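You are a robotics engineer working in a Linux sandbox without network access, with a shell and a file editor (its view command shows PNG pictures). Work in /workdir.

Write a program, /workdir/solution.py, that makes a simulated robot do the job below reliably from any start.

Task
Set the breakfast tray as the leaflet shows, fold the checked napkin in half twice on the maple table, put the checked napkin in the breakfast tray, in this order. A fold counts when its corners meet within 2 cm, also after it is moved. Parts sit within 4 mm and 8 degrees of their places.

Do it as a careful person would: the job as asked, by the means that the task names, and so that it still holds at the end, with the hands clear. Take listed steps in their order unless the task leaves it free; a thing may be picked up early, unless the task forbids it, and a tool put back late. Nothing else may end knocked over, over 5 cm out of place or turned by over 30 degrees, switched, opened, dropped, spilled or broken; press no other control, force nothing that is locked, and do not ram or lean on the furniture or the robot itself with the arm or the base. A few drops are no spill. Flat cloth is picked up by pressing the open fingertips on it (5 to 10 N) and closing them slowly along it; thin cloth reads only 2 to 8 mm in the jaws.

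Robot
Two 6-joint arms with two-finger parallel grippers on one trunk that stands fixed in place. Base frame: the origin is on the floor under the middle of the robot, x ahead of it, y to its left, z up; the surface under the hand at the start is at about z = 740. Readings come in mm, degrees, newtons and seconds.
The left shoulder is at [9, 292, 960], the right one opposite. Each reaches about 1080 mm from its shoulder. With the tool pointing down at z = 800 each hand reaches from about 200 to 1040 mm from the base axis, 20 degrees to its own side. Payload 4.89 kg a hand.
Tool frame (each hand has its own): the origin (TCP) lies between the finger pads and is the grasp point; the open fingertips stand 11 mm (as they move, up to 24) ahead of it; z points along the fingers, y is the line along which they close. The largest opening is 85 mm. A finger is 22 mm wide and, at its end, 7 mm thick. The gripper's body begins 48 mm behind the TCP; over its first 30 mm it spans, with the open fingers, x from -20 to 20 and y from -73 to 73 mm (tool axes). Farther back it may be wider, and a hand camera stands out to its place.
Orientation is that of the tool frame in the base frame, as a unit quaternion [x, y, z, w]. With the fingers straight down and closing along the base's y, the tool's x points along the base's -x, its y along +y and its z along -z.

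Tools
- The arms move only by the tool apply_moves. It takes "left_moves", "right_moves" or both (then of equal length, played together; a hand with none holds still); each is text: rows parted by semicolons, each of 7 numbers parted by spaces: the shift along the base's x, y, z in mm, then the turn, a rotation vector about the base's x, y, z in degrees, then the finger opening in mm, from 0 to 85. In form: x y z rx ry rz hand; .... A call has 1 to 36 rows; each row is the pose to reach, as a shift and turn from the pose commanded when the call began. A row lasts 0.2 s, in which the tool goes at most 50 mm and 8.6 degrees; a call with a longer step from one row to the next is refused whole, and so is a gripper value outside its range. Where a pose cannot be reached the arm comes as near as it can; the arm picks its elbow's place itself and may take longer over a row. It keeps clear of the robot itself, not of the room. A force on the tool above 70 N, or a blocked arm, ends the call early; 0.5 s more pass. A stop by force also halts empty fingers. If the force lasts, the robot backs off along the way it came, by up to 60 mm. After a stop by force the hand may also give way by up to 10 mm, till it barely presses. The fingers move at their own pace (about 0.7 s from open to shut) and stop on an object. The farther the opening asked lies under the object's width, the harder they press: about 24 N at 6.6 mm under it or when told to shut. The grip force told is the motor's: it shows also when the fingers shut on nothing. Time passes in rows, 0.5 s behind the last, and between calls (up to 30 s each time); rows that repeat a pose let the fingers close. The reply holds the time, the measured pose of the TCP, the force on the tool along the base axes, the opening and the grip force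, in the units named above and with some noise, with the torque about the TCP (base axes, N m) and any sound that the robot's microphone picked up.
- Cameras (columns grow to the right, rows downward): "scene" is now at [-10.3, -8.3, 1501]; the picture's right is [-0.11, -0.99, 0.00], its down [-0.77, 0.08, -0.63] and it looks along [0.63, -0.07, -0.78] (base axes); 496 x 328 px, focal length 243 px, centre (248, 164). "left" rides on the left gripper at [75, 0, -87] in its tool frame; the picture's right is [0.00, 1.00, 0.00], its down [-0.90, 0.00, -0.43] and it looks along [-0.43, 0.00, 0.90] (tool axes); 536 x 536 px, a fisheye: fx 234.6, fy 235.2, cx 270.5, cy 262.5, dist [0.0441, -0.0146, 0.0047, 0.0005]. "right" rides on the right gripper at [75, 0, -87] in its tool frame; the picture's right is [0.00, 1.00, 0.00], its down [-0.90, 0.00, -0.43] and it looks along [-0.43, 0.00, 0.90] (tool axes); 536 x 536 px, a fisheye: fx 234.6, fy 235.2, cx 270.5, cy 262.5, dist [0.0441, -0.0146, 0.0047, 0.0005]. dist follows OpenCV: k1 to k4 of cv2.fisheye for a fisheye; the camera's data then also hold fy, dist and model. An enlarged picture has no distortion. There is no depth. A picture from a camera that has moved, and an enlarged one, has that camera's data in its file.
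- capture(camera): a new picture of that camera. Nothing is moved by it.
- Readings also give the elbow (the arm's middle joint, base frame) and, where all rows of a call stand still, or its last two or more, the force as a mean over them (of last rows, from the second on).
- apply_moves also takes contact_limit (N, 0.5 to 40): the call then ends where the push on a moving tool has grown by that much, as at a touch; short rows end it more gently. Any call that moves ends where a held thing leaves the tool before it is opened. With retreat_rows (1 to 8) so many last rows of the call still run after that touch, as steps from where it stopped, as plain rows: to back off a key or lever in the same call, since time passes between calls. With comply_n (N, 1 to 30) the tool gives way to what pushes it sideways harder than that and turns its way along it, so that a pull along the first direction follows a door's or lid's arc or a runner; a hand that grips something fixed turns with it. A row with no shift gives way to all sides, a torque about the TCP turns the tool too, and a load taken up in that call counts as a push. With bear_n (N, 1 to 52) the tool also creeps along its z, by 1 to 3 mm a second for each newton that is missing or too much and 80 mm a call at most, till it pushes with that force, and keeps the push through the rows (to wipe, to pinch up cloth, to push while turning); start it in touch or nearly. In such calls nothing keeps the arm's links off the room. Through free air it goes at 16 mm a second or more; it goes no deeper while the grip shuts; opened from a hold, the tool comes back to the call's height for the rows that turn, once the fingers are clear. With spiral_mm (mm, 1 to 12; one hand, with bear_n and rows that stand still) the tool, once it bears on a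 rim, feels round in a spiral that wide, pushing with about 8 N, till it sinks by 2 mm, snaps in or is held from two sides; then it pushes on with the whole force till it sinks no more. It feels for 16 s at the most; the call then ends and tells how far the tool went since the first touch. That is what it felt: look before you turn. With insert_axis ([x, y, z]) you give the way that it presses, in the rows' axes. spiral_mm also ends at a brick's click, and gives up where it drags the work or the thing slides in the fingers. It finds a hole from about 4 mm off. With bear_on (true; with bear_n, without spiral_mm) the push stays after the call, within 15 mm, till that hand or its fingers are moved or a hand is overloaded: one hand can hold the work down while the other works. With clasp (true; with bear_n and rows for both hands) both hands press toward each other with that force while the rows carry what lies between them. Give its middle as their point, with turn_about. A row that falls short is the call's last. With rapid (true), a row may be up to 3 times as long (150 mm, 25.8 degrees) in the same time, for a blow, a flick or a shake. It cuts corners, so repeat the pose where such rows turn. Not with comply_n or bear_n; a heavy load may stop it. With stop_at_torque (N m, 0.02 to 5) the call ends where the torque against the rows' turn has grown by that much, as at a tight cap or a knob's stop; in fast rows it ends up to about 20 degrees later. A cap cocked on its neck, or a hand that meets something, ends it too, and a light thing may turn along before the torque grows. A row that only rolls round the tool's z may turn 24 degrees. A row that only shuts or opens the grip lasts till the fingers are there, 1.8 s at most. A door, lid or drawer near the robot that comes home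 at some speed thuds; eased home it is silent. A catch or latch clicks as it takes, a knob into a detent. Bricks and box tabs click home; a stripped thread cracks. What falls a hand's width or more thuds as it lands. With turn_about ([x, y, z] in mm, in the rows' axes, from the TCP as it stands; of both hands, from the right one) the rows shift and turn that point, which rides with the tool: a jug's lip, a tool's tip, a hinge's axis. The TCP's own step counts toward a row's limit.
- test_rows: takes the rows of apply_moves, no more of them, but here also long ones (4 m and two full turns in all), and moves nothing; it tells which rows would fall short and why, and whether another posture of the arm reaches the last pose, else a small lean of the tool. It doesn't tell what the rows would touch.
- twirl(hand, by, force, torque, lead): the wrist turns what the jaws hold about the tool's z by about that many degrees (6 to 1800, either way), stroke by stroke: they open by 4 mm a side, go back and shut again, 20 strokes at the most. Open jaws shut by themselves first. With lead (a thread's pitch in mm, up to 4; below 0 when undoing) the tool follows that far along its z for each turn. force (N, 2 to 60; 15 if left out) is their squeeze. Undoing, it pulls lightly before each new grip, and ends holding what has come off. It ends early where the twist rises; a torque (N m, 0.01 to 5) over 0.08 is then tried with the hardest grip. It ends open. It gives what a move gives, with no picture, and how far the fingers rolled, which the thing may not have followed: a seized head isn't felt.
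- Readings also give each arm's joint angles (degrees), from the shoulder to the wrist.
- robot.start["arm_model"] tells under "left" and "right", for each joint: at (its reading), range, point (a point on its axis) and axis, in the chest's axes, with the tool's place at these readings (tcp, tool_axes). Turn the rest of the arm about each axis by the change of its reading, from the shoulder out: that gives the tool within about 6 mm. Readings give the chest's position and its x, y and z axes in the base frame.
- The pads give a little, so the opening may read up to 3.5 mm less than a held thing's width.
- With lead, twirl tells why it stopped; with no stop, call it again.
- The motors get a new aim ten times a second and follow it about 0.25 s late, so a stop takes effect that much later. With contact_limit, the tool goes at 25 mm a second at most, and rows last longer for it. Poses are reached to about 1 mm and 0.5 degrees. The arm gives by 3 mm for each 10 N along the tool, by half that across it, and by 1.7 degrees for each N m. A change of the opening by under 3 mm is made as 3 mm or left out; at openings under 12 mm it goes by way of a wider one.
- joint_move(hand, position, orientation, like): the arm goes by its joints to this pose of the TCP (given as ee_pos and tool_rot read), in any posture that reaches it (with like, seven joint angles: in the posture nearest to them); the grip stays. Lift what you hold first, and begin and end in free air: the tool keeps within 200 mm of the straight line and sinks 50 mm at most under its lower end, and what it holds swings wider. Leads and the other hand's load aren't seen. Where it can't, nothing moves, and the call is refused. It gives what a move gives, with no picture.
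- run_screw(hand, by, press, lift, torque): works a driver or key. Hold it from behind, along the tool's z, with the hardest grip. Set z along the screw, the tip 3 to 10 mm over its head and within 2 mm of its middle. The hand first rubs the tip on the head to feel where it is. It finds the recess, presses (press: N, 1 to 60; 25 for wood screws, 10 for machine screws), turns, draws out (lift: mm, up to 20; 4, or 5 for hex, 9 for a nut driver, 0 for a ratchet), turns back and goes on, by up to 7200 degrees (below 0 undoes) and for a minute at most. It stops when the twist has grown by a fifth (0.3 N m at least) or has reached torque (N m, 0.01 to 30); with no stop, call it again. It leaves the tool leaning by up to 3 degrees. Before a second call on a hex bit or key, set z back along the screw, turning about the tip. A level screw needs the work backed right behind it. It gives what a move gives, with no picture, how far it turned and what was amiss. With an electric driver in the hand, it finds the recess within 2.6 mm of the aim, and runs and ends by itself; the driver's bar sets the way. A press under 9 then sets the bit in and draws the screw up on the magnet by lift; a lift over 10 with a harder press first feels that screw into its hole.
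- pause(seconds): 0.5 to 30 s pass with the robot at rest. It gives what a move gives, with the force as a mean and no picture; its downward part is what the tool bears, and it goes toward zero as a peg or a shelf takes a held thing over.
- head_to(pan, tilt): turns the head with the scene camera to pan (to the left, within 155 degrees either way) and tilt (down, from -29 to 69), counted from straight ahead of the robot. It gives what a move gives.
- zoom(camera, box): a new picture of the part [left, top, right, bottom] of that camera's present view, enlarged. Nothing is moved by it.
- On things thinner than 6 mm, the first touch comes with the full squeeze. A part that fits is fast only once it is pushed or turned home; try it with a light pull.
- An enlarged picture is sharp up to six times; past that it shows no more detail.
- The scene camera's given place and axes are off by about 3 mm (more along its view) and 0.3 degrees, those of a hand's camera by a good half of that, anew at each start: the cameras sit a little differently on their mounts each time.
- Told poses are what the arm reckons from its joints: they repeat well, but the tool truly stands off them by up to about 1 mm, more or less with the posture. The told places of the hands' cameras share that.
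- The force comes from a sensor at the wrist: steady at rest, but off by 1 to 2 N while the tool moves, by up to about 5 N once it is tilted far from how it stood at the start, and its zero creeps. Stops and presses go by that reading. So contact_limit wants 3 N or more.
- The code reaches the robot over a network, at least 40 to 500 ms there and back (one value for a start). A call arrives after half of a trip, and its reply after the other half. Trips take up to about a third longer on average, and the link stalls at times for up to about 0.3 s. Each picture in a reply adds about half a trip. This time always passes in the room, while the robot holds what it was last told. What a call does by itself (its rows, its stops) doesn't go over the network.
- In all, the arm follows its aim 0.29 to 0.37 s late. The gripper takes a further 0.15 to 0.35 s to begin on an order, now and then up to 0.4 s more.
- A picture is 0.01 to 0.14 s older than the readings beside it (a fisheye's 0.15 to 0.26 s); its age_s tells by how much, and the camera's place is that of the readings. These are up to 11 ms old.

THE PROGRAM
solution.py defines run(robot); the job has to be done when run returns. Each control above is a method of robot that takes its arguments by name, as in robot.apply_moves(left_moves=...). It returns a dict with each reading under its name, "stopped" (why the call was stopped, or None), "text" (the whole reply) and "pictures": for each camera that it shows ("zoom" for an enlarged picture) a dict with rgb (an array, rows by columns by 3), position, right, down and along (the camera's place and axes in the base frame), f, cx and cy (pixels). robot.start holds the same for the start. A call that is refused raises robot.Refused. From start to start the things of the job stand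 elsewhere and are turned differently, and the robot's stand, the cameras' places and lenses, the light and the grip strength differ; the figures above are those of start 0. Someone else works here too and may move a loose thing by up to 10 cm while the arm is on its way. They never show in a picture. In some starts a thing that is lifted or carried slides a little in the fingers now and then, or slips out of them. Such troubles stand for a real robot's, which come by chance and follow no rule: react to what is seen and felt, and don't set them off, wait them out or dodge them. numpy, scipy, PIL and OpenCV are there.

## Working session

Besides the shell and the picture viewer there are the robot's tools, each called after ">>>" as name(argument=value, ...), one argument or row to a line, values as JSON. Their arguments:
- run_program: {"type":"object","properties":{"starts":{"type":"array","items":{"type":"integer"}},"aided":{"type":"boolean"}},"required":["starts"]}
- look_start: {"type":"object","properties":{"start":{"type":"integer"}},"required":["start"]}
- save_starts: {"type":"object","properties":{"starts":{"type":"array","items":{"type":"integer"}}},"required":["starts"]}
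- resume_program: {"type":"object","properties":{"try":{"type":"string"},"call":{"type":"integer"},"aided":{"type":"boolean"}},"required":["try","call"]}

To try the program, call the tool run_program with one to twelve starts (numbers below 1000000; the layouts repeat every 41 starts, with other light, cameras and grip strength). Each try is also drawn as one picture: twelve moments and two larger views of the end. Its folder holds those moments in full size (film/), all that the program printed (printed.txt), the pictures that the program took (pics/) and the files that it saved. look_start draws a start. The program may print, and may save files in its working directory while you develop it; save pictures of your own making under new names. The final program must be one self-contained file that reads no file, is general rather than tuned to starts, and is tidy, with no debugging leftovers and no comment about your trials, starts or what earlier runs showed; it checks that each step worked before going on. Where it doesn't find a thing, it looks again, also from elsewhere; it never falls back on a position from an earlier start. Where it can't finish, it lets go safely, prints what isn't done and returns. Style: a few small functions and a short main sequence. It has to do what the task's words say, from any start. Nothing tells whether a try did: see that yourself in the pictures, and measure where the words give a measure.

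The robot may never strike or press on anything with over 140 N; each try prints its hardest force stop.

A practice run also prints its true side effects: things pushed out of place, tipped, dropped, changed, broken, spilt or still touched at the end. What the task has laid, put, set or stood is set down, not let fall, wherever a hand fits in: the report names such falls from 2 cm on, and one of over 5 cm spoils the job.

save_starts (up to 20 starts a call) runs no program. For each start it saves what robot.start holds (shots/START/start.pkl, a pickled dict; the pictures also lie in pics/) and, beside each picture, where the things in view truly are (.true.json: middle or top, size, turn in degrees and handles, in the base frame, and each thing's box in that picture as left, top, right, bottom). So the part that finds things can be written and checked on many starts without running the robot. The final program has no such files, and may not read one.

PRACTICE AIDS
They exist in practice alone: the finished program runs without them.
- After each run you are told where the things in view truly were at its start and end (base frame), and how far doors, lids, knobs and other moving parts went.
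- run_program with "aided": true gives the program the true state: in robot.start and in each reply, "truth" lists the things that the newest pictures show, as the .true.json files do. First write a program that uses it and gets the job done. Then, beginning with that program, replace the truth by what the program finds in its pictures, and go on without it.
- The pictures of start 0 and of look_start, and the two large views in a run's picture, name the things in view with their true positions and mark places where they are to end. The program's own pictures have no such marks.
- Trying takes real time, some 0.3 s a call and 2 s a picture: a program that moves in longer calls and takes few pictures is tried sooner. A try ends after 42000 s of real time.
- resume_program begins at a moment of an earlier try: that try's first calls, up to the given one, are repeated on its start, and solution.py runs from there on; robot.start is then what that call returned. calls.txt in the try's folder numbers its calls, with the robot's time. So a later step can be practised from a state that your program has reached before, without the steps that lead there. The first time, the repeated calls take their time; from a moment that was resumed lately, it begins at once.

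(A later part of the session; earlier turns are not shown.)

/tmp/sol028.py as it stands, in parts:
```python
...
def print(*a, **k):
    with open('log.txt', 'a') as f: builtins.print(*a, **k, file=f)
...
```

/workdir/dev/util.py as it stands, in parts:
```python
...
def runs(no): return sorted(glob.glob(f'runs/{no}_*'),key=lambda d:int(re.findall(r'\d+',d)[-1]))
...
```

```bash
cd /workdir && cat dev/clothlog.py dev/hooks.py dev/e19.py dev/e22.py dev/e16.py dev/mk.sh; cat dev/t_fold1.py
```

```text
def rel(origin): return str((np.array(TRUTH['checked napkin']['own_corners']) - [*origin, 740]).round().astype(int).tolist()).replace(' ', '')
def widths(rig): return [rig.width(h) for h in HANDS]
def truth(rig, tag, xy, z=760, camera='scene'):
    rig.zoom(camera, xy, 120 if camera == 'scene' else 70, z); N = note(rig, tag); C = np.array(N['own_corners'])
    print(f'\n {tag} t {rig.reply["time_s"]:.0f} w', widths(rig), gaps(N), rel(C.mean(0)[:2]), 'at', C.mean(0)[:2].round(), end='')
def _look(r, rig, xy, half=230):
    stage(rig, 'look' if half > 220 else 'check')
    if r: 
        C, stray = r.box(); print(f' a {r.openness:.2f} box', [round(dist(C[k].tip, C[k - 1].tip)) for k in range(2)], f'stray {stray:.0f}', end='')
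        if stray < 20: print('', rel(np.mean(TRUTH['checked napkin']['own_corners'], 0)[:2]), end='')
    if rig.reply['time_s'] > LIMIT[0]: raise Enough
LIMIT = [1e9]
spy('look_down', _look)
spy('pinch', lambda r, rig, ways, *a: print(' pinch', [rig.width(h) for h in ways], end=''))
def _hold(hold, turn): return f' hold {hold.span:.0f} p{hold.promise:.0f} flaws {[c and round(c.flaw) for c in hold.corners]} turn {hold.turn:.0f}/{turn:.0f}'
spy('hoist', lambda r, rig, lane, hold, turn: print(_hold(hold, turn), f'>{r:.0f} w', widths(rig), end=''))
spy('lay_sideways', lambda r, rig, lane, hold, turn: print(_hold(hold, turn), 'LAY', end=''))
spy('trail_out', lambda r, rig, lane, hand, side: print(' trail', hand, end=''))
spy('unpinch', lambda *a: None, lambda rig, hands: print(' un', [rig.width(h) for h in hands], end=''))
spy('trailing_corners', lambda r, rig, middle, span, flaw: (stage(rig, 'half'), print(' w', widths(rig), 'seen', r and [(c - middle).round().tolist() for c in r], 'true', rel(middle), end='')))
def tip_of(rig, hand): return rig.position(hand) + rig.rotation(hand).apply([0, 0, 24.5])
def at_tips(rig, hand, tag):
    t = tip_of(rig, hand); rig.zoom(hand, t[:2], 60, t[2]); N = note(rig, tag, hand=hand); print(f'\n {tag} t {rig.reply["time_s"]:.0f} w', widths(rig), gaps(N), rel(t[:2]), f'tip z {t[2] - 740:.0f} lean {rig.pose(hand)[4:6].round()}', end='')
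spy('fold_over', lambda r, rig, *a: at_tips(rig, 'left', 'held'))
def after_slip(r, rig, hand, outward): rig.zoom(hand, SLIP[0][:2], 60, 750); N = note(rig, 'slipped', hand=hand); print('\n slipped', gaps(N), rel(SLIP.pop()[:2]), 'out', outward.round(2), end='')
SLIP = []
spy('slip_out', after_slip, lambda rig, hand, outward: (SLIP.append(tip_of(rig, hand)), at_tips(rig, hand, 'slip')))
spy('push_to_edge', lambda r, *a: r and print(' tip', r[0].round(), f'edge {r[2] - TRUTH["maple table_top"]["top"][0] + 400:.0f}', rel(r[0]), end=''))
spy('take_corner', lambda r, rig, hand, tip, edge, least: at_tips(rig, hand, 'scooped' if r is not None else 'NOT scooped'))
spy('fold_and_stow', lambda r, rig, bench, *a, **k: print(' STOWED off', ((np.array(TRUTH['checked napkin']['centre'][:2]) - bench.tray.middle) @ np.array([heading(bench.tray.yaw), heading(bench.tray.yaw + 90)]).T).round(), end=''))
class Enough(Exception): pass


import pickle, time, builtins
LOG = []; T0 = time.time(); TRUTH = {}
def print(*a, **k):
    with open('log.txt', 'a') as f: builtins.print(*a, **k, file=f)
class Spy:
    def __init__(s, robot): s._r = robot; s.start = robot.start; s.Refused = robot.Refused; s.calls = 0; s.latest = []; s.keep(robot.start); s.npics = 0
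    def resumed(s):
        s.start = dict(s._r.start); s.start['pictures'] = {c: s.capture(camera=c)['pictures'][c] for c in ('left', 'right', 'scene')}; return s
    def keep(s, r):
        if r.get('pictures') and r.get('truth') is not None: s.latest = r['truth']
        for t in r.get('truth') or []: TRUTH[t['name'] + ('_top' if 'top' in t else '')] = t
    def __getattr__(s, name):
        def call(**kw):
            r = getattr(s._r, name)(**kw); s.calls += 1; s.keep(r); s.npics += name in ('zoom', 'capture')
            if name == 'apply_moves' and r['stopped'] and 'contact_limit' not in kw: print(f' [STOP call {s.calls}: {str(r["stopped"])[:70]}]', end='')
            if name == 'test_rows' and 'fall short' in r['text']: print(' [short:', r['text'][:110].replace('hand would fall short', '').replace('\n', ' '), ']', end='')
            return r
        return call
def note(rig, tag, **kw):
    N = TRUTH.get('checked napkin')
    LOG.append(dict(tag=tag, call=rig.robot.calls, npics=rig.robot.npics, t=rig.reply['time_s'], N=N, pose={h: rig.pose(h) for h in HANDS}, w={h: rig.width(h) for h in HANDS}, **kw))
    pickle.dump(LOG, open('log.pkl', 'wb')); return N
def snap_tips(rig, hand, tag):
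    rig.zoom(hand, rig.position(hand)[:2], 60, rig.position(hand)[2] - 20); note(rig, tag, hand=hand)
_see = see_cloth; VIEWS = []
def see_cloth(pictures, centre, half, **kw):
    c = _see(pictures, centre, half, **kw)
    name = f'v{len(VIEWS):02d}.png'; VIEWS.append(name)
    cv2.imwrite(name, draw(c, TRUTH.get('checked napkin'), name=name[:3], top=c.top if c else Top(pictures, centre, half, **kw))[:, :, ::-1])
    return c
def gaps(N):
    C = np.array(N['own_corners']); return [round(dist(C[i], C[j])) for i, j in ((0, 1), (1, 2), (2, 3), (3, 0), (0, 2), (1, 3))]
def true_bench():
    tb, b = TRUTH['maple table_top']['top'], TRUTH['breakfast tray']; g = TRUTH.get('grey side tray', dict(centre=[tb[0] + 15, tb[1] + 228], yaw=-90))
    return Bench(np.array([tb[0] - 400, tb[1]]), Tray(np.array(b['centre'][:2]), b['yaw']), Tray(np.array(g['centre'][:2]), g['yaw'], (280, 330)))
def stage(rig, tag, **kw):
    N = note(rig, tag, view=len(VIEWS) - 1, **kw); print(f'\n{tag} v{len(VIEWS) - 1} call {rig.robot.calls} t {rig.reply["time_s"]:.0f} real {time.time() - T0:.0f} open {N["lies_open"]} top {N["top_z"] - 740:.0f}', gaps(N), end=''); return N

def report(rig, tag, xy, half):
    cloth = look_down(rig, xy, half); N = stage(rig, tag)
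    if cloth: C, stray = cloth.box(); print(' box', [round(dist(C[k].tip, C[k - 1].tip)) for k in range(2)], f'stray {stray:.0f} z', (np.array(N['own_corners'])[:, 2] - 740).round().astype(int).tolist(), end='')
    return cloth
def spy(name, after, before=None):
    f = globals()[name]
    def g(*a, **k):
        if before: before(*a, **k)
        r = f(*a, **k); after(r, *a, **k); return r
    globals()[name] = g
def run(robot):
    rig = Rig(Spy(robot)); LIMIT[0] = 450
    try:
        bench, pictures = find_bench(rig); spreader = Spreader(rig, bench)
        clear_heap(rig, bench, spreader, pictures)
        fold_and_stow(rig, bench, spreader); park(rig); print('\nDONE', end='')
    except Exception as e:
        import traceback; print('\nEND', traceback.format_exc()[-900:] if not isinstance(e, (Trouble, Enough)) else repr(e)); let_go_safely(rig)
    print(' t', rig.reply['time_s'], 'real', round(time.time() - T0))
class Enough(Exception): pass
def topple(r, rig, bench):
    D = np.random.default_rng(int(abs(rig.robot.start['right_ee_pos'][0] * 10))); kind = (CUP, SALT, PEPPER, CUP, SALT)[D.integers(5)]
    guess = find_part(rig, bench, kind, 2 if kind is CUP else 1, []); tilt = float(np.clip((stretch(guess) - 875) / 4.6, 0, 33)); yaw = outward(guess)
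    rig.travel(right=aim(guess + kind.waist * UP, LOOK, yaw, tilt, kind.width + 24))
    feet = see_parts(glance(rig, guess + kind.waist * UP), kind, guess, 32)
    if feet and pick_up(rig, kind, feet[0], yaw, tilt):
        for _ in range(9):
            spot = np.r_[bench.front + (D.uniform(330, 450), D.uniform(-50, 0)), TABLE]; a = outward(spot) + D.uniform(-130, 130)
            ways = [pose(z=900), aim(spot + 150 * UP, 0, outward(spot), 0), aim(spot + 130 * UP, 0, a, tilt + 58 - min(tilt, 5) if tilt < 10 else 64), None]
            ways[3] = ways[2] - [0, 0, 70, 0, 0, 0, 0]
            if rig.reaches(right=ways[1:]): break
        rig.insist(right=ways); rig.move(contact_limit=3, right=pose(z=TABLE + 25)); print(f' TOPPLE yaw {a:.0f}', end='')
    withdraw(rig, kind); park(rig)
spy('calibrate', topple)
def _fallen(r, picture, kind, ground):
    t = true_part(kind, ground); print(' fallen', r and (fmt(r[0][:2] - t['centre'][:2]) if t else '?'), r and fmt(r[1], 2), t and (t.get('tilt'), t.get('yaw')), end='')
spy('see_fallen', _fallen)
spy('stand_up', lambda r, rig, *a: print(' moved', r, f't {rig.reply["time_s"]:.0f}', end=''))
def run(robot):
    import traceback
    rig, progress = Rig(Spy(robot)), Progress(); RIG.append(rig)
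    def failed(e): print('\nEND', traceback.format_exc()[-900:] if not isinstance(e, (Trouble, Enough)) else repr(e)); let_go_safely(rig)
    try:
        bench, pictures = find_bench(rig); spreader = Spreader(rig, bench)
        clear_heap(rig, bench, spreader, pictures)
        try: set_tray(rig, bench)
        except Exception as e: failed(e)
        print('\nTRAY t', rig.reply['time_s'], 'real', round(time.time() - T0), end=''); LIMIT[0] = rig.reply['time_s'] + 560
        fold_and_stow(rig, bench, spreader, progress); park(rig); print('\nDONE', end='')
    except Exception as e: failed(e)
    print(' t', rig.reply['time_s'], 'real', round(time.time() - T0))
def run(robot):
    rig = Rig(Spy(robot)); RIG.append(rig)
    try:
        bench, pictures = find_bench(rig); set_tray(rig, bench); print('\nDONE', end='')
    except Exception as e:
        import traceback; print('\nEND', traceback.format_exc()[-400:] if not isinstance(e, Trouble) else e); let_go_safely(rig)
    print(' t', rig.reply['time_s'], 'real', round(time.time() - T0))
#!/bin/sh
# usage: mk.sh extra files...   (development build with logging hooks)
cd /workdir; cat src/a_base.py src/b_tray.py src/b2_set.py src/c_see.py src/d_act.py src/e_napkin.py src/f_main.py dev/dbg.py dev/hooks.py "$@" > solution.py; python -m py_compile solution.py
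import sys,re; sys.path.insert(0,'dev'); from util import *
for no in sys.argv[1:]:
  for d in runs(no):
    L=open(d+'/log.txt').read().split('\n'); s=d.split('start')[1]
    for i,l in enumerate(L):
        if l.startswith(' held') and 'lean [25' not in l and 'half' in L[i-1]:
            h=L[i-1]; j=i-1
            while not L[j].startswith('look'): j-=1
            true=np.array(eval(re.search(r'true (\[\[.*?\]\])',h)[1])); seen=eval(re.search(r'seen (\[\[.*?\]\])',h)[1])
            up=np.argsort(-true[:,2])[:2]; up=up[np.argsort(-true[up,1])]; dn=[k for k in np.argsort(-true[:,1]) if k not in up]
            held=np.array(eval(re.findall(r'(\[\[.*?\]\])',l)[0])); c=L[i+1]
            m=re.findall(r'(\[\[.*?\]\])',c); after=np.array(eval(m[0])) if m else None
            turn=np.radians(np.degrees(np.arctan2(*(np.subtract(seen[0],seen[1])[::-1])))-90)
            flap=[int(held[up[0],0]),int(round(held[up[1],0]-np.sin(turn)*260))]
            fin=[x for x in L[i+1:] if 'STOWED' in x or x.startswith('look')]; fin=max(eval(re.search(r'top \d+ (\[.*?\])',fin[0])[1])) if fin and 'STOWED' in fin[0] else None
            print(no,s.rjust(2),re.search(r'pinch (\[.*?\])',L[j])[1].replace(' ','').ljust(10),re.search(r'flaws (\[.*?\])',L[j])[1].replace(' ','').ljust(8),'seen x',[int(q[0]) for q in seen],'len',round(np.hypot(*np.subtract(*seen))),'low z',true[dn,2],'held z',true[up,2],'flap',flap,'top-bot',after is not None and str((after[up]-after[dn])[:,:2].tolist()).replace(' ',''),re.search(r'box \[.*?\] stray \d+',c) and re.search(r'box \[.*?\] stray \d+',c)[0],'final',fin)
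```

```bash
cd /workdir && python dev/t_fold1.py 027 028 | cut -c1-210; cat dev/brief.py | head -30
```

```text
027  0 [2.0,2.0]  [2,3]    seen x [-15, -11] len 290 low z [1 1] held z [91 93] flap [-11, -12] top-bot [[-17,0],[-2,1]] box [296, 142] stray 4 final None
027  1 [2.1,2.1]  [2,4]    seen x [-5, -6] len 287 low z [1 1] held z [92 92] flap [-13, -10] top-bot [[1,1],[-2,0]] box [294, 143] stray 3 final 17
027  1 [2.1,2.1]  [2,4]    seen x [-15, -16] len 137 low z [1 1] held z [145 148] flap [-13, -12] top-bot [[8,2],[5,-1]] None final 17
027  5 [1.9,5.2]  [4,4]    seen x [-25, -6] len 281 low z [2 1] held z [95 96] flap [-13, -12] top-bot [[-14,-2],[-2,-5]] box [294, 141] stray 2 final 17
027  7 [2.1,2.1]  [5,1]    seen x [-2, 8] len 285 low z [1 1] held z [96 92] flap [-13, -12] top-bot [[-5,2],[1,1]] box [296, 143] stray 3 final 25
027 10 [2.0,2.0]  [3,2]    seen x [7, 38] len 281 low z [1 1] held z [91 65] flap [-12, 17] top-bot [[-5,6],[44,6]] box [291, 131] stray 5 final None
027 10 [2.0,2.4]  [7,3]    seen x [-4, 1] len 288 low z [9 1] held z [97 90] flap [-9, -14] top-bot [[7,7],[4,0]] box [295, 145] stray 2 final None
027 13 [1.9,1.9]  [6,2]    seen x [-12, 0] len 282 low z [18  1] held z [93 97] flap [-10, -11] top-bot [[-7,-9],[1,-2]] box [294, 145] stray 3 final 12
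027 16 [1.9,1.9]  [4,5]    seen x [-7, -12] len 281 low z [1 1] held z [93 93] flap [-11, -9] top-bot [[2,4],[-3,-1]] box [295, 147] stray 2 final 12
027 20 [1.9,1.9]  [2,3]    seen x [-11, -14] len 284 low z [1 1] held z [85 92] flap [3, -12] top-bot [[18,-9],[-16,2]] box [297, 143] stray 3 final None
027 22 [1.9,1.9]  [4,10]   seen x [-5, -17] len 291 low z [1 1] held z [ 95 103] flap [-12, -7] top-bot [[-4,-2],[14,17]] box [299, 144] stray 3 final 23
027 25 [2.5,2.0]  [11,2]   seen x [-6, 0] len 292 low z [1 2] held z [107  94] flap [0, -12] top-bot [[16,-6],[-4,2]] box [293, 144] stray 2 final 11
027 29 [1.9,1.9]  [6,1]    seen x [15, 0] len 290 low z [1 1] held z [91 91] flap [-20, -13] top-bot [[-2,-7],[-7,3]] box [296, 135] stray 3 final None
027 29 [1.9,1.9]  [6,1]    seen x [2, -2] len 295 low z [1 1] held z [93 94] flap [-5, -9] top-bot [[-4,-15],[-6,6]] box [297, 132] stray 2 final None
027 29 [1.9,2.5]  [2,4]    seen x [-1, -17] len 285 low z [1 6] held z [94 92] flap [-12, -12] top-bot [[-8,0],[1,1]] box [295, 143] stray 4 final None
027 33 [2.0,4.8]  [5,2]    seen x [6, -31] len 289 low z [3 1] held z [ 89 101] flap [-15, -3] top-bot [[2,-11],[3,2]] box [296, 132] stray 2 final None
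027 33 [2.0,2.0]  [2,11]   seen x [-20, -16] len 289 low z [1 1] held z [ 93 108] flap [-12, 0] top-bot [[-8,-4],[21,19]] box [294, 133] stray 2 final None
028  2 [2.0,2.0]  [2,1]    seen x [-9, 9] len 285 low z [10  1] held z [92 99] flap [-13, 2] top-bot [[-2,-3],[6,0]] box [290, 135] stray 5 final 31
028  3 [6.7,1.9]  [11,3]   seen x [26, 28] len 290 low z [2 1] held z [103  95] flap [-12, -4] top-bot [[6,-1],[-6,10]] box [295, 137] stray 3 final 14
028  6 [3.0,1.9]  [11,10]  seen x [1, -6] len 286 low z [8 1] held z [95 84] flap [-13, -23] top-bot [[-3,-10],[-14,2]] box [283, 128] stray 4 final None
028  6 [1.9,1.9]  [8,15]   seen x [-15, -26] len 279 low z [5 1] held z [96 94] flap [-13, -19] top-bot [[8,-2],[-9,-2]] box [286, 137] stray 7 final None
028  8 [2.0,2.0]  [6,5]    seen x [9, -8] len 283 low z [ 2 10] held z [93 96] flap [-11, -13] top-bot [[2,-6],[-9,3]] box [291, 139] stray 4 final 28
028  9 [2.3,2.0]  [2,1]    seen x [-2, -5] len 284 low z [1 1] held z [91 92] flap [-11, -15] top-bot [[2,0],[-3,-1]] box [294, 145] stray 2 final 12
028 11 [2.0,2.0]  [8,3]    seen x [-2, 6] len 281 low z [12  1] held z [92 91] flap [-11, -7] top-bot [[0,1],[0,-2]] box [293, 142] stray 2 final 8
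028 12 [1.9,1.9]  [5,1]    seen x [0, 1] len 295 low z [1 1] held z [90 92] flap [-12, -11] top-bot [[8,0],[-2,0]] box [295, 146] stray 2 final 9
028 14 [2.3,2.1]  [6,2]    seen x [28, 24] len 288 low z [5 1] held z [76 77] flap [2, -25] top-bot [[28,6],[-12,17]] box [295, 135] stray 4 final None
028 14 [2.3,2.3]  [6,3]    seen x [28, 44] len 289 low z [1 1] held z [96 93] flap [-3, -12] top-bot [[34,7],[-6,18]] box [293, 131] stray 2 final None
028 15 [2.0,7.5]  [4,9]    seen x [-5, 16] len 285 low z [2 7] held z [ 94 105] flap [-12, -16] top-bot [[-10,-3],[8,12]] box [294, 133] stray 7 final 24
028 17 [1.9,6.0]  [7,3]    seen x [28, 41] len 287 low z [1 1] held z [87 79] flap [-15, 14] top-bot [[21,0],[20,0]] box [293, 137] stray 7 final None
028 18 [2.0,2.0]  [4,2]    seen x [-22, -15] len 280 low z [1 4] held z [93 91] flap [-14, -11] top-bot [[-6,-4],[-2,0]] box [295, 141] stray 3 final 14
import sys,re; sys.path.insert(0,'dev'); from util import *
# usage: brief.py RUN [starts] : the logs, shortened
for d in runs(sys.argv[1]):
    s=d.split('start')[1]
    if sys.argv[2:] and s not in sys.argv[2:]: continue
    t=open(d+'/log.txt').read(); t=re.sub(r' call \d+| real \d+| open [\d.]+ top \d+| box \[.*?\] stray \d+| at \[.*?\]| from \[.*?\]','',t); t=t.replace(', ',',').replace('None','-').replace('.0,',',').replace('.0]',']')
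    t=re.sub(r'(look v\d+ t \d+) \[[\d,]+\]( a [\d.]+ (pinch|\[short))',r'\1\2',t); t=re.sub(r' \[short:.*?\]',' SHORT',t)
    print('=====',s,t)
```

```bash
cd /workdir && cat > dev/t_seq.py <<'EOF'
import sys,re; sys.path.insert(0,'dev'); from util import *
for no in sys.argv[1:]:
  for d in runs(no):
    T=open(d+'/log.txt').read(); s=d.split('start')[1]
    if 'TRAY t' in T: T=T[T.index('TRAY t'):]
    out=[]
    for blk in re.split(r'\n(?=look|check)',T)[1:]:
        t=re.search(r' t (\d+)',blk)[1]; a=re.search(r' a (\d\.\d+)',blk); a=a and a[1][1:]
        if 'LAY' in blk: k='L'
        elif ' trail ' in blk: k='T'
        elif ' hold ' in blk:
            fl=re.search(r'flaws (\[.*?\])',blk)[1].replace(' ','')
            k=('F' if '\n held' in blk else 'S')+fl+'h'*blk.count('\nhalf')
        elif blk.startswith('check'): k='STOW' if 'STOWED' in blk else 'f2' if '\n held' in blk else 'c'; a=''
        elif 'pinch' in blk: k='m'
        else: k='-'
        out.append(f'{k}{a or ""}')
    print(no,s,' '.join(out), 'end',t)
EOF
python dev/t_seq.py 027 028
```

```text
027 0 T.39 L.61 S[1,7]hh.67 S[25,2].61 S[1,4]hh.66 S[14,2].67 L.67 S[25,8].76 F[2,3]hh.68 c c f2 c c end 676
027 1 L.57 L.75 L.82 S[3,18].72 F[2,4]h.65 c c f2 c c STOW end 550
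027 5 -.37 S[4,9].37 m.38 m.36 L.37 S[20,2].55 F[4,4]h.59 c c f2 c c STOW end 696
027 7 -.44 L.44 F[5,1]h.55 c c f2 c c c c c c c STOW end 558
027 10 -.46 L.46 F[3,2]hh.68 L.45 L.31 T.24 T.35 L.49 S[20,20].64 F[7,3]h.49 c c f2 c c end 765
027 13 -.57 S[20,20].57 L.37 T.31 L.38 F[6,2]h.50 c c f2 c c STOW end 702
027 16 -.44 L.44 F[4,5]hh.70 c c f2 c c STOW end 617
027 20 -.58 L.57 F[2,3]hh.73 c c f2 L.36 T.32 T.43 -.45 L.45 L.46 L.40 L.37 -.73 end 689
027 22 -.35 S[2,8].35 T.29 L.48 S[1,20].61 S[15,3].68 F[4,10]hh.60 c c f2 c c c STOW end 654
027 25 -.40 L.40 F[11,2]h.61 c c f2 c c c c STOW end 483
027 29 -.47 L.48 F[6,1]hh.63 F[1,4]hh.47 T.46 L.40 S[5,8].34 L.52 F[2,4]hh.71 c c f2 c c c end 686
027 33 -.42 L.40 F[5,2]h.65 c S[4,3].46 S[2,1]hh.30 S[1,1]hh.37 S[2,1]hh.37 L.37 L.37 S[19,2].63 F[2,11]h.64 c end 688
028 2 L.36 T.31 T.33 L.47 S[20,20].71 F[2,1]h.59 c c f2 c c STOW end 1150
028 3 m.34 m.35 L.33 T.30 -.48 L.48 L.60 S[20,4].54 S[2,2]hh.61 F[11,3]h.64 c c f2 c c STOW end 1093
028 4 L.49 L.41 m.39 T.25 T.30 T.36 L.37 L.40 S[20,20].61 m.53 m.48 S[18,13].50 L.56 S[20,20].55 S[3,9]hh.55 S[20,6].59 S[5,5]hh.57 -.62 end 1094
028 6 L.33 S[20,2].66 S[3,2]hh.63 S[6,6].67 L.44 S[1,4].69 S[13,19].61 S[5,20].55 F[11,10]h.58 L.42 L.32 L.35 T.38 T.35 T.35 -.52 L.52 S[4,20].59 F[8,15]hh.60 c end 1448
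028 8 L.42 L.33 T.45 L.48 T.38 L.43 L.40 L.45 F[6,5]hh.62 c c f2 c c STOW end 866
028 9 L.42 F[2,1]hh.62 c c f2 c c STOW end 715
028 11 L.39 S[3,2].48 F[8,3]h.56 c c c f2 c c c STOW end 808
028 12 -.45 L.44 F[5,1]h.63 c c f2 c c STOW end 775
028 14 -.46 L.46 F[6,2]h.57 c c f2 T.27 -.55 L.55 F[6,3]h.65 c c f2 T.28 -.65 L.66 L.33 m.47 T.38 -.47 L.47 -.41 end 916
028 15 -.40 L.39 L.66 S[2,4].74 S[4,20].60 F[4,9]h.63 c c f2 c c STOW end 674
028 17 -.35 L.35 L.52 S[3,4].55 S[3,2]hh.54 L.30 T.27 m.38 m.32 T.24 L.43 S[20,1].64 L.45 F[7,3]hh.63 c c f2 L.32 L.38 -.39 end 932
028 18 T.42 T.43 T.43 L.37 S[14,4].50 S[3,3]hh.58 S[26,2].62 S[3,1]hh.63 L.65 S[2,1].56 S[16,2].67 F[4,2]h.64 c c f2 c c STOW end 941
```

```bash
cd /workdir && cat dev/e18.py; cat dev/dry.py; grep -n "lane" -B1 -A3 src/b_tray.py | head -40; cat src/b2_set.py
```

```text
def run(robot):
    rig = Rig(robot); edge = 322 if rig.position('left')[0] else 372
    rig.travel(**abreast(np.array([480., -50]), 263, 300))
    for edge in (322, 372):
      for span in (110, 135, 150):
        for side in (1, -1):
            for flip in (1, -1):
                final = 85 * side * flip; depth = edge + 60 + span / 2; start, end = np.array([depth, side * 250.]), np.array([depth, side * -170.]); middle = np.array([480., -50])
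                steps = [abreast(middle, span, 300)] + [abreast(middle + k * (start - middle), span, 350, k * final) for k in (0.2, 0.4, 0.6, 0.8, 1)] + [abreast(start + k * (end - start), span, 350 - 340 * k, final) for k in (.2, .4, .6, .8, 1)]
                t = robot.test_rows(**rig.rows(together(steps)))['text']
                print(edge, span, side, final, t[:330].replace('\n', ' ') if 'fall short' in t else 'ok')
"""dry run of the single napkin steps on a kinematic stand-in, with drawn views"""
import sys,os,tempfile,importlib.util,numpy as np
sys.path.insert(0,'/workdir/dev'); from fake import *
spec=importlib.util.spec_from_file_location('sol','/workdir/solution.py'); m=importlib.util.module_from_spec(spec); spec.loader.exec_module(m)
os.chdir(tempfile.mkdtemp()); f=Fake(int(sys.argv[1])); rig=m.Rig(m.Spy(f)); bench=m.true_bench(); e=bench.front[0]; y=bench.lane[1]
m.TRUTH['checked napkin']['own_corners']=[[e+45,y-70,741]]*4; m.Spy.keep=lambda s,r: None; m.see_edge=lambda c,g: g
cur=[None]; f.scene=lambda s,c: cur[0]; sp=m.Spreader(rig,bench)
def see(p,xy,half=250): cur[0]=p; return m.look_down(rig,np.array(xy,float),half)
print('side'); print(sp.step(see(square((e+190,y),0),(e+130,y))),sp.history)
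for yaw in (20,50,-30):
    print('corner'); sp.history=['swing']*4; print(sp.step(see(square((e+170,y),yaw,(200,234)),(e+130,y))),sp.history)
print('trail'); sp.history=['miss']*3; print(sp.step(see(square((e+170,y),yaw,(200,234)),(e+130,y))),sp.history)
lane2=np.array([e,-m.ASIDE-m.SIDE/4]); c=see(square((e+120,265),0,(146,293)),(e+130,265)); C=m.neat(c,293,146,11)
m.push_to_edge=lambda rig,hand,edge,corners,jut: (np.array([e-24,m.SIGN[hand]*118.]),np.array([e-24,m.SIGN[hand]*118.])+146*m.heading(-14*m.SIGN[hand]),e)
cur[0]=square((e+250,bench.front[1]-25),0,(293,146)); print('fold2',m.fold_again(rig,bench,C))
cur[0]=square(bench.tray.middle,20,(146,146)); print('stow',m.stow(rig,bench,C,3))
print(open('log.txt').read()[:2500])
50-    @property
51:    def lane(self):
52-        """The place on the front edge behind which the napkin is folded."""
53-        return np.array([self.front[0], max(self.front[1] + 45, -60)])
54-


# ---------------------------------------------------------------- setting the tray

PATCHES = [(x, y) for x in (530, 930) for y in (-580, -180, 220)]
LOOK = 150.0                # distance from which the hand looks at a part or a hole
RIM = FLOOR + CUP.height    # height of an egg cup's rim
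SQUEEZE = 5.5               # the fingers are told to close this much beyond a part's width


def park(rig):
    rig.travel(**{hand: [pose(z=max(HIGH, rig.position(hand)[2])), pose(PARK[hand], HIGH, 0, 0, 0)] for hand in HANDS})


def survey(rig, pan=-10):
    """Enlarged pictures of the whole table, with the hands out of the way."""
    park(rig)
    rig.robot.head_to(pan=pan, tilt=50)
    rig.capture('scene')
    return [rig.zoom('scene', xy, 215) for xy in PATCHES]


def find_bench(rig):
    """The table's front edge and the two trays, and the pictures that show them."""
    for pan in (-10, -25, 5):
        pictures = survey(rig, pan)
        top = Top(pictures, MIDDLE, 700, TABLE + 10, 3.0)
        tray, side = see_tray(top), see_side_tray(top)
        if tray and side:
            return Bench(see_front(Top(pictures, MIDDLE, 700, TABLE, 3.0)), tray, side), pictures
    raise Trouble('the two trays are not to be seen')


def find_tray_again(rig, bench):
    for pan in (-10, -25):
        tray = see_tray(Top(survey(rig, pan), MIDDLE, 700, TABLE + 10, 3.0), bench.tray)
        if tray:
            bench.tray = tray
            return
    raise Trouble('the breakfast tray is not to be seen')


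def outward(xy):
    return bearing(xy[:2] - ARM_BASE['right'])


def stretch(xy):
    """How far the right arm has to reach for a place."""
    return dist(xy[:2], ARM_BASE['right'])


def inward(way, distance=120):
    """A way point drawn toward the right arm's base, clear of the leaflet and of the end of its reach."""
    return np.r_[way[:2] - distance * heading(outward(way)), way[2:]]


def glance(rig, point, half=70):
    rig.robot.pause(seconds=0.5)
    return rig.zoom('right', point, half, point[2])


def calibrate(rig, bench):
    """See one hole from two sides. That tells how the cameras sit on their mounts and where the tray truly is."""
    for _ in range(3):
        k = min(range(4), key=lambda k: stretch(bench.tray.hole(k)))
        hole, seen, turns = np.array([*bench.tray.hole(k), BLOCK]), [], []
        for turn in (60, -60):
            rig.travel(right=inward(aim(hole, LOOK, outward(hole) + turn, 0, 70), max(0.0, stretch(hole) - 860)))
            seen.append(see_hole(glance(rig, hole), k, hole[:2], 30))
            turns.append(rig.rotation('right').as_matrix()[:2, :2])
        if all(xy is not None for xy in seen) and dist(*seen) < 11:
            rig.offset['right'][:2] = np.linalg.solve(turns[0] - turns[1], seen[1] - seen[0])
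            rig.offset['scene'][:2] = seen[0] + turns[0] @ rig.offset['right'][:2] - hole[:2]
            bench.tray.centre += rig.offset['scene'][:2]
            return
        find_tray_again(rig, bench)
    raise Trouble('the holes of the breakfast tray are not to be seen')


def loose(bench, places, barren):
    """Those places that lie on the open table, in front of the leaflet and away from the `barren` ones."""
    return [xy for xy in places if 20 < xy[0] - bench.front[0] < 580 and -640 < xy[1] - bench.front[1]
            and xy[1] < bench.side.centre[1] + 190 and all(dist(xy[:2], other) > 35 for other in barren)]


def find_part(rig, bench, kind, count, barren):
    """The foot of the nearest of `count` loose parts of a kind; it is sought on the side tray, then all over the table."""
    side = np.r_[bench.side.centre, FLOOR]
    for look in range(3):
        if look == 1:
            park(rig)
        places = loose(bench, see_blots(survey(rig), kind) if look == 2 else
                       see_parts(rig.zoom('scene', side, 160, FLOOR + 30), kind, side, 190, 0.8), barren)
        if places:
            xy = min(places[:count], key=stretch)[:2]
            return np.r_[xy, bench.ground(xy)]
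    raise Trouble(f'no loose {kind.name} is to be seen')


def grips(rig, kind):
    return rig.grip['right'] < kind.width - 3.5 < rig.width('right') < max(kind.width, kind.height) + 3


def pick_up(rig, kind, foot, yaw, tilt):
    waist = foot + (0, 0, kind.waist)
    rig.move(step=45, right=aim(waist, kind.ahead + 42, yaw, tilt))
    if not rig.move(contact_limit=6, right=aim(waist, kind.ahead, yaw, tilt)):
        rig.move(right=pose(grip=kind.width - SQUEEZE))
    return grips(rig, kind)


def backed(rig, distance):
    """The right hand's way point that far back along its fingers."""
    way = rig.pose('right')
    way[:3] -= attitude(way).apply([0, 0, distance])
    return way


def withdraw(rig, kind):
    rig.move(right=pose(grip=max(kind.width, rig.width('right')) + 10))
    rig.move(right=backed(rig, LOOK - 15))


def carry(rig, point, yaw, tilt):
    """Lift the held part and take it to where the hand looks at a place."""
    lift, hover = np.array([0, 0, 25, 0, 0, 0, 0]), aim(point, LOOK, yaw, tilt)
    first = [rig.pose('right') + lift, backed(rig, 90) + lift] if rig.position('right')[2] < 860 else []
    rig.insist(step=45, right=[*first, inward(hover), hover])


def lower(rig, kind, foot, yaw, tilt):
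    """Lower the held part to a place, feeling for the hole where it lands on the rim; tells where it got down."""
    def above(height):
        return aim(foot + (0, 0, kind.waist + height), kind.ahead, yaw, tilt)

    def offset():
        return rig.position('right') - above(0)[:3]

    rig.insist(step=45, right=[above(60), above(30)])
    rig.move(contact_limit=4, right=above(-12))
    if kind is not EGG and offset()[2] > 4:
        rig.move(contact_limit=8, right=above(-3))
    if kind is not EGG and offset()[2] > 6:
        rig.move(right=[pose(), pose()], bear_n=8, spiral_mm=4, insert_axis=[0, 0, -1])
    return foot + offset() * (1, 1, 0) if offset()[2] < (16 if kind is EGG else 9) else None


def see_seat(rig, bench, kind, k, yaw, tilt):
    """Carry the held part over its hole; tells where its foot is to go, if the hole, or the cup in it, is seen."""
    point = np.array([*bench.tray.hole(k), RIM if kind is EGG else BLOCK])
    carry(rig, point, yaw, tilt)
    picture = glance(rig, point)
    if kind is not EGG:
        xy = see_hole(picture, k, point[:2], 18)
        return None if xy is None else np.array([*xy, FLOOR])
    for cup in see_parts(picture, CUP, np.r_[point[:2], FLOOR], 18):
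        return (bench.seats[k] if dist(cup, bench.seats[k]) < 5 else cup) + (0, 0, EGG_SEAT)
    return None


def look_at_egg(rig, centre, turns):
    pictures = []
    for turn in turns:
        rig.travel(right=[pose(z=max(rig.position('right')[2], 885)), aim(centre, 85, outward(centre) + turn, 30, 85)])
        pictures.append(glance(rig, centre, 45))
    rig.move(right=pose(z=910))
    return see_egg(pictures, centre, RIM)


def turn_egg(rig, centre, slant):
    """Grip an egg just above its cup's rim and take back its slant, as far as the hand can swing."""
    angle, out = min(np.linalg.norm(slant) - 3, 38), outward(centre)
    yaw = out + 30 + wrap(bearing(slant) - out - 30, 180)
    swings = np.outer(np.array([0, angle]) - min(angle / 2, 5), unit(slant))
    swings += heading(out) * max(0.0, (stretch(centre) - 912) / 4.4 - (swings @ heading(out)).min())
    before, after = swings @ np.transpose([heading(yaw), heading(yaw + 90)])
    depth = max(1.5, centre[2] - RIM - 0.8 - np.radians(np.abs(before)) @ (11, 24))

    def around(swing, height, grip=KEEP):
        return aim(centre + (0, 0, height), finger_length(EGG.width) - depth, yaw, swing[0], grip, swing[1])

    rig.travel(right=inward(around(before, 85, EGG.width + 9), 20))
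    rig.move(step=35, right=around(before, 25))
    rig.move(contact_limit=4, right=around(before, 0))
    rig.move(right=pose(grip=EGG.width - SQUEEZE))
    if grips(rig, EGG):
        rig.move(right=[around(before, 1.5 + angle / 5), around(after, 1.5 + angle / 5)])
        rig.move(step=3, contact_limit=3, right=around(after, 0))
    rig.move(right=pose(grip=EGG.width + 9))
    rig.move(right=[backed(rig, 35), inward(backed(rig, 70), 20)])


def sits(rig, kind, foot):
    """Where a part is seen to sit, if it is at its place.

    An egg rolls against its cup's wall, and is turned till it is upright enough.
    """
    waist = foot + (0, 0, kind.waist)
    if kind is not EGG:
        return next(iter(see_shapes(glance(rig, waist), kind, foot, 6)), None)
    for allowed in (6.5, 7, 7.2, 7.4, 7.6, 7.8, *[8] * 8):
        seen = look_at_egg(rig, waist, (-10, 70)) or look_at_egg(rig, waist, (45, -35))
        if seen is None or np.linalg.norm(seen[1]) < allowed:
            return seen and foot
        centre, slant = seen
        centre[2] = max(waist[2], centre[2] - 1.5) if np.linalg.norm(slant) > 40 else waist[2]
        turn_egg(rig, centre, slant)
    raise Trouble('an egg does not stay upright in its cup')


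def put_in(rig, bench, kind, k, tilt):
    """Lower the held part into hole `k`, or into the cup there; tells where its foot is, if it went in."""
    for again in (False, True):
        if again:
            find_tray_again(rig, bench)
        row = easy_yaw('right', bench.tray.hole(k), bench.tray.yaw)
        yaw = float(np.clip(outward(bench.tray.hole(k)), row - 45, row + 45))
        seat = see_seat(rig, bench, kind, k, yaw, tilt)
        if not grips(rig, kind):
            break
        if seat is not None:
            return lower(rig, kind, seat, yaw, tilt)
    return None


def stand_up(rig, bench, kind, middle, axis):
    """Lay a fallen part between the trays with its foot ahead or, if it lies so, swing it upright; tells whether it was moved."""
    spot, yaw = np.r_[bench.front + (380, -25), TABLE], outward(middle) if axis[2] else bearing(-axis)
    if axis[2] or dist(middle[:2], spot[:2]) < 60 and abs(yaw) < 30:
        ways = [(middle + 8 * axis, kind.width, (yaw, 55), (outward(spot) - 170, -35))]
    else:
        free = outward(middle) - 11     # the heading from which the wrist turns equally far either way
        ways = [(middle, width, (free + wrap(yaw + turn - free, 360), 0), (turn, 0))
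                for width, turn in ((kind.width, 0), (kind.height, -90))]
    for point, width, first, last in ways:
        held = replace(kind, width=width, waist=0, ahead=finger_length(width) + 10 - kind.width / 2)
        rig.travel(right=[pose(z=TABLE + 170), aim(point, 130, *first, width + 22)])
        moved = pick_up(rig, held, point, *first)
        if moved:
            rig.insist(right=[pose(z=TABLE + 150), *(aim(spot + z * UP, held.ahead, *last) for z in (130, 55))])
            rig.move(contact_limit=3, right=aim(spot + 10 * UP, held.ahead, *last))
        withdraw(rig, held)
        if moved:
            break
    return moved


def fetch(rig, bench, kind, k, foot, yaw, tilt):
    """Take a part to its place, or back where it was if it does not go in; tells where it is seen to sit."""
    lift = UP * tilt / 6.5 * (kind is EGG)      # keeps the low edge of tilted fingers above the ring that an egg stands in
    seat = put_in(rig, bench, kind, k, tilt) if pick_up(rig, kind, foot + lift, yaw, tilt) else None
    if seat is None and grips(rig, kind):
        carry(rig, foot + kind.waist * UP, yaw, tilt)
        lower(rig, kind, foot, yaw, tilt)
    withdraw(rig, kind)
    return None if seat is None else sits(rig, kind, seat)


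def set_part(rig, bench, kind, k, count):
    """Put one of `count` loose parts of a kind in its place and see that it sits there."""
    barren = []
    for attempt, skew in enumerate((0, 0, -35, 35, 0, 0) * 3):
        holes, barren = [bench.tray.hole(i) for i in range(4)], barren if attempt % 4 else []
        guess = find_part(rig, bench, kind, count, holes + barren)
        tilt = float(np.clip((max(stretch(guess), stretch(bench.tray.hole(k)) + 10) - 875) / 4.6, 0, 33))
        yaw = outward(guess) + skew * (1 - tilt / 40)
        rig.travel(right=aim(guess + kind.waist * UP, LOOK, yaw, tilt, kind.width + 24))
        picture = glance(rig, guess + kind.waist * UP)
        feet = loose(bench, see_parts(picture, kind, guess, 36), holes)
        fallen = see_fallen(picture, kind, guess) if kind is CUP or kind is not EGG and not feet else None
        if feet and not fallen:
            seat = fetch(rig, bench, kind, k, feet[0], yaw, tilt)
            if seat is not None:
                bench.note_seat(k, seat)
                return rig.travel(right=inward(rig.pose('right')))
        elif not (fallen and stand_up(rig, bench, kind, *fallen)):
            barren.append(guess[:2])
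        park(rig)
    raise Trouble(f'the {kind.name} does not come to its place')


def set_tray(rig, bench):
    """As on the leaflet: a cup in each wide hole, an egg in each cup, then the salt, and the pepper at the end."""
    calibrate(rig, bench)
    far, near = sorted((0, 1), key=lambda k: -stretch(bench.tray.hole(k)))
    for kind, k, count in ((CUP, far, 2), (CUP, near, 1), (EGG, far, 2), (EGG, near, 1), (SALT, 2, 1), (PEPPER, 3, 1)):
        set_part(rig, bench, kind, k, count)
```

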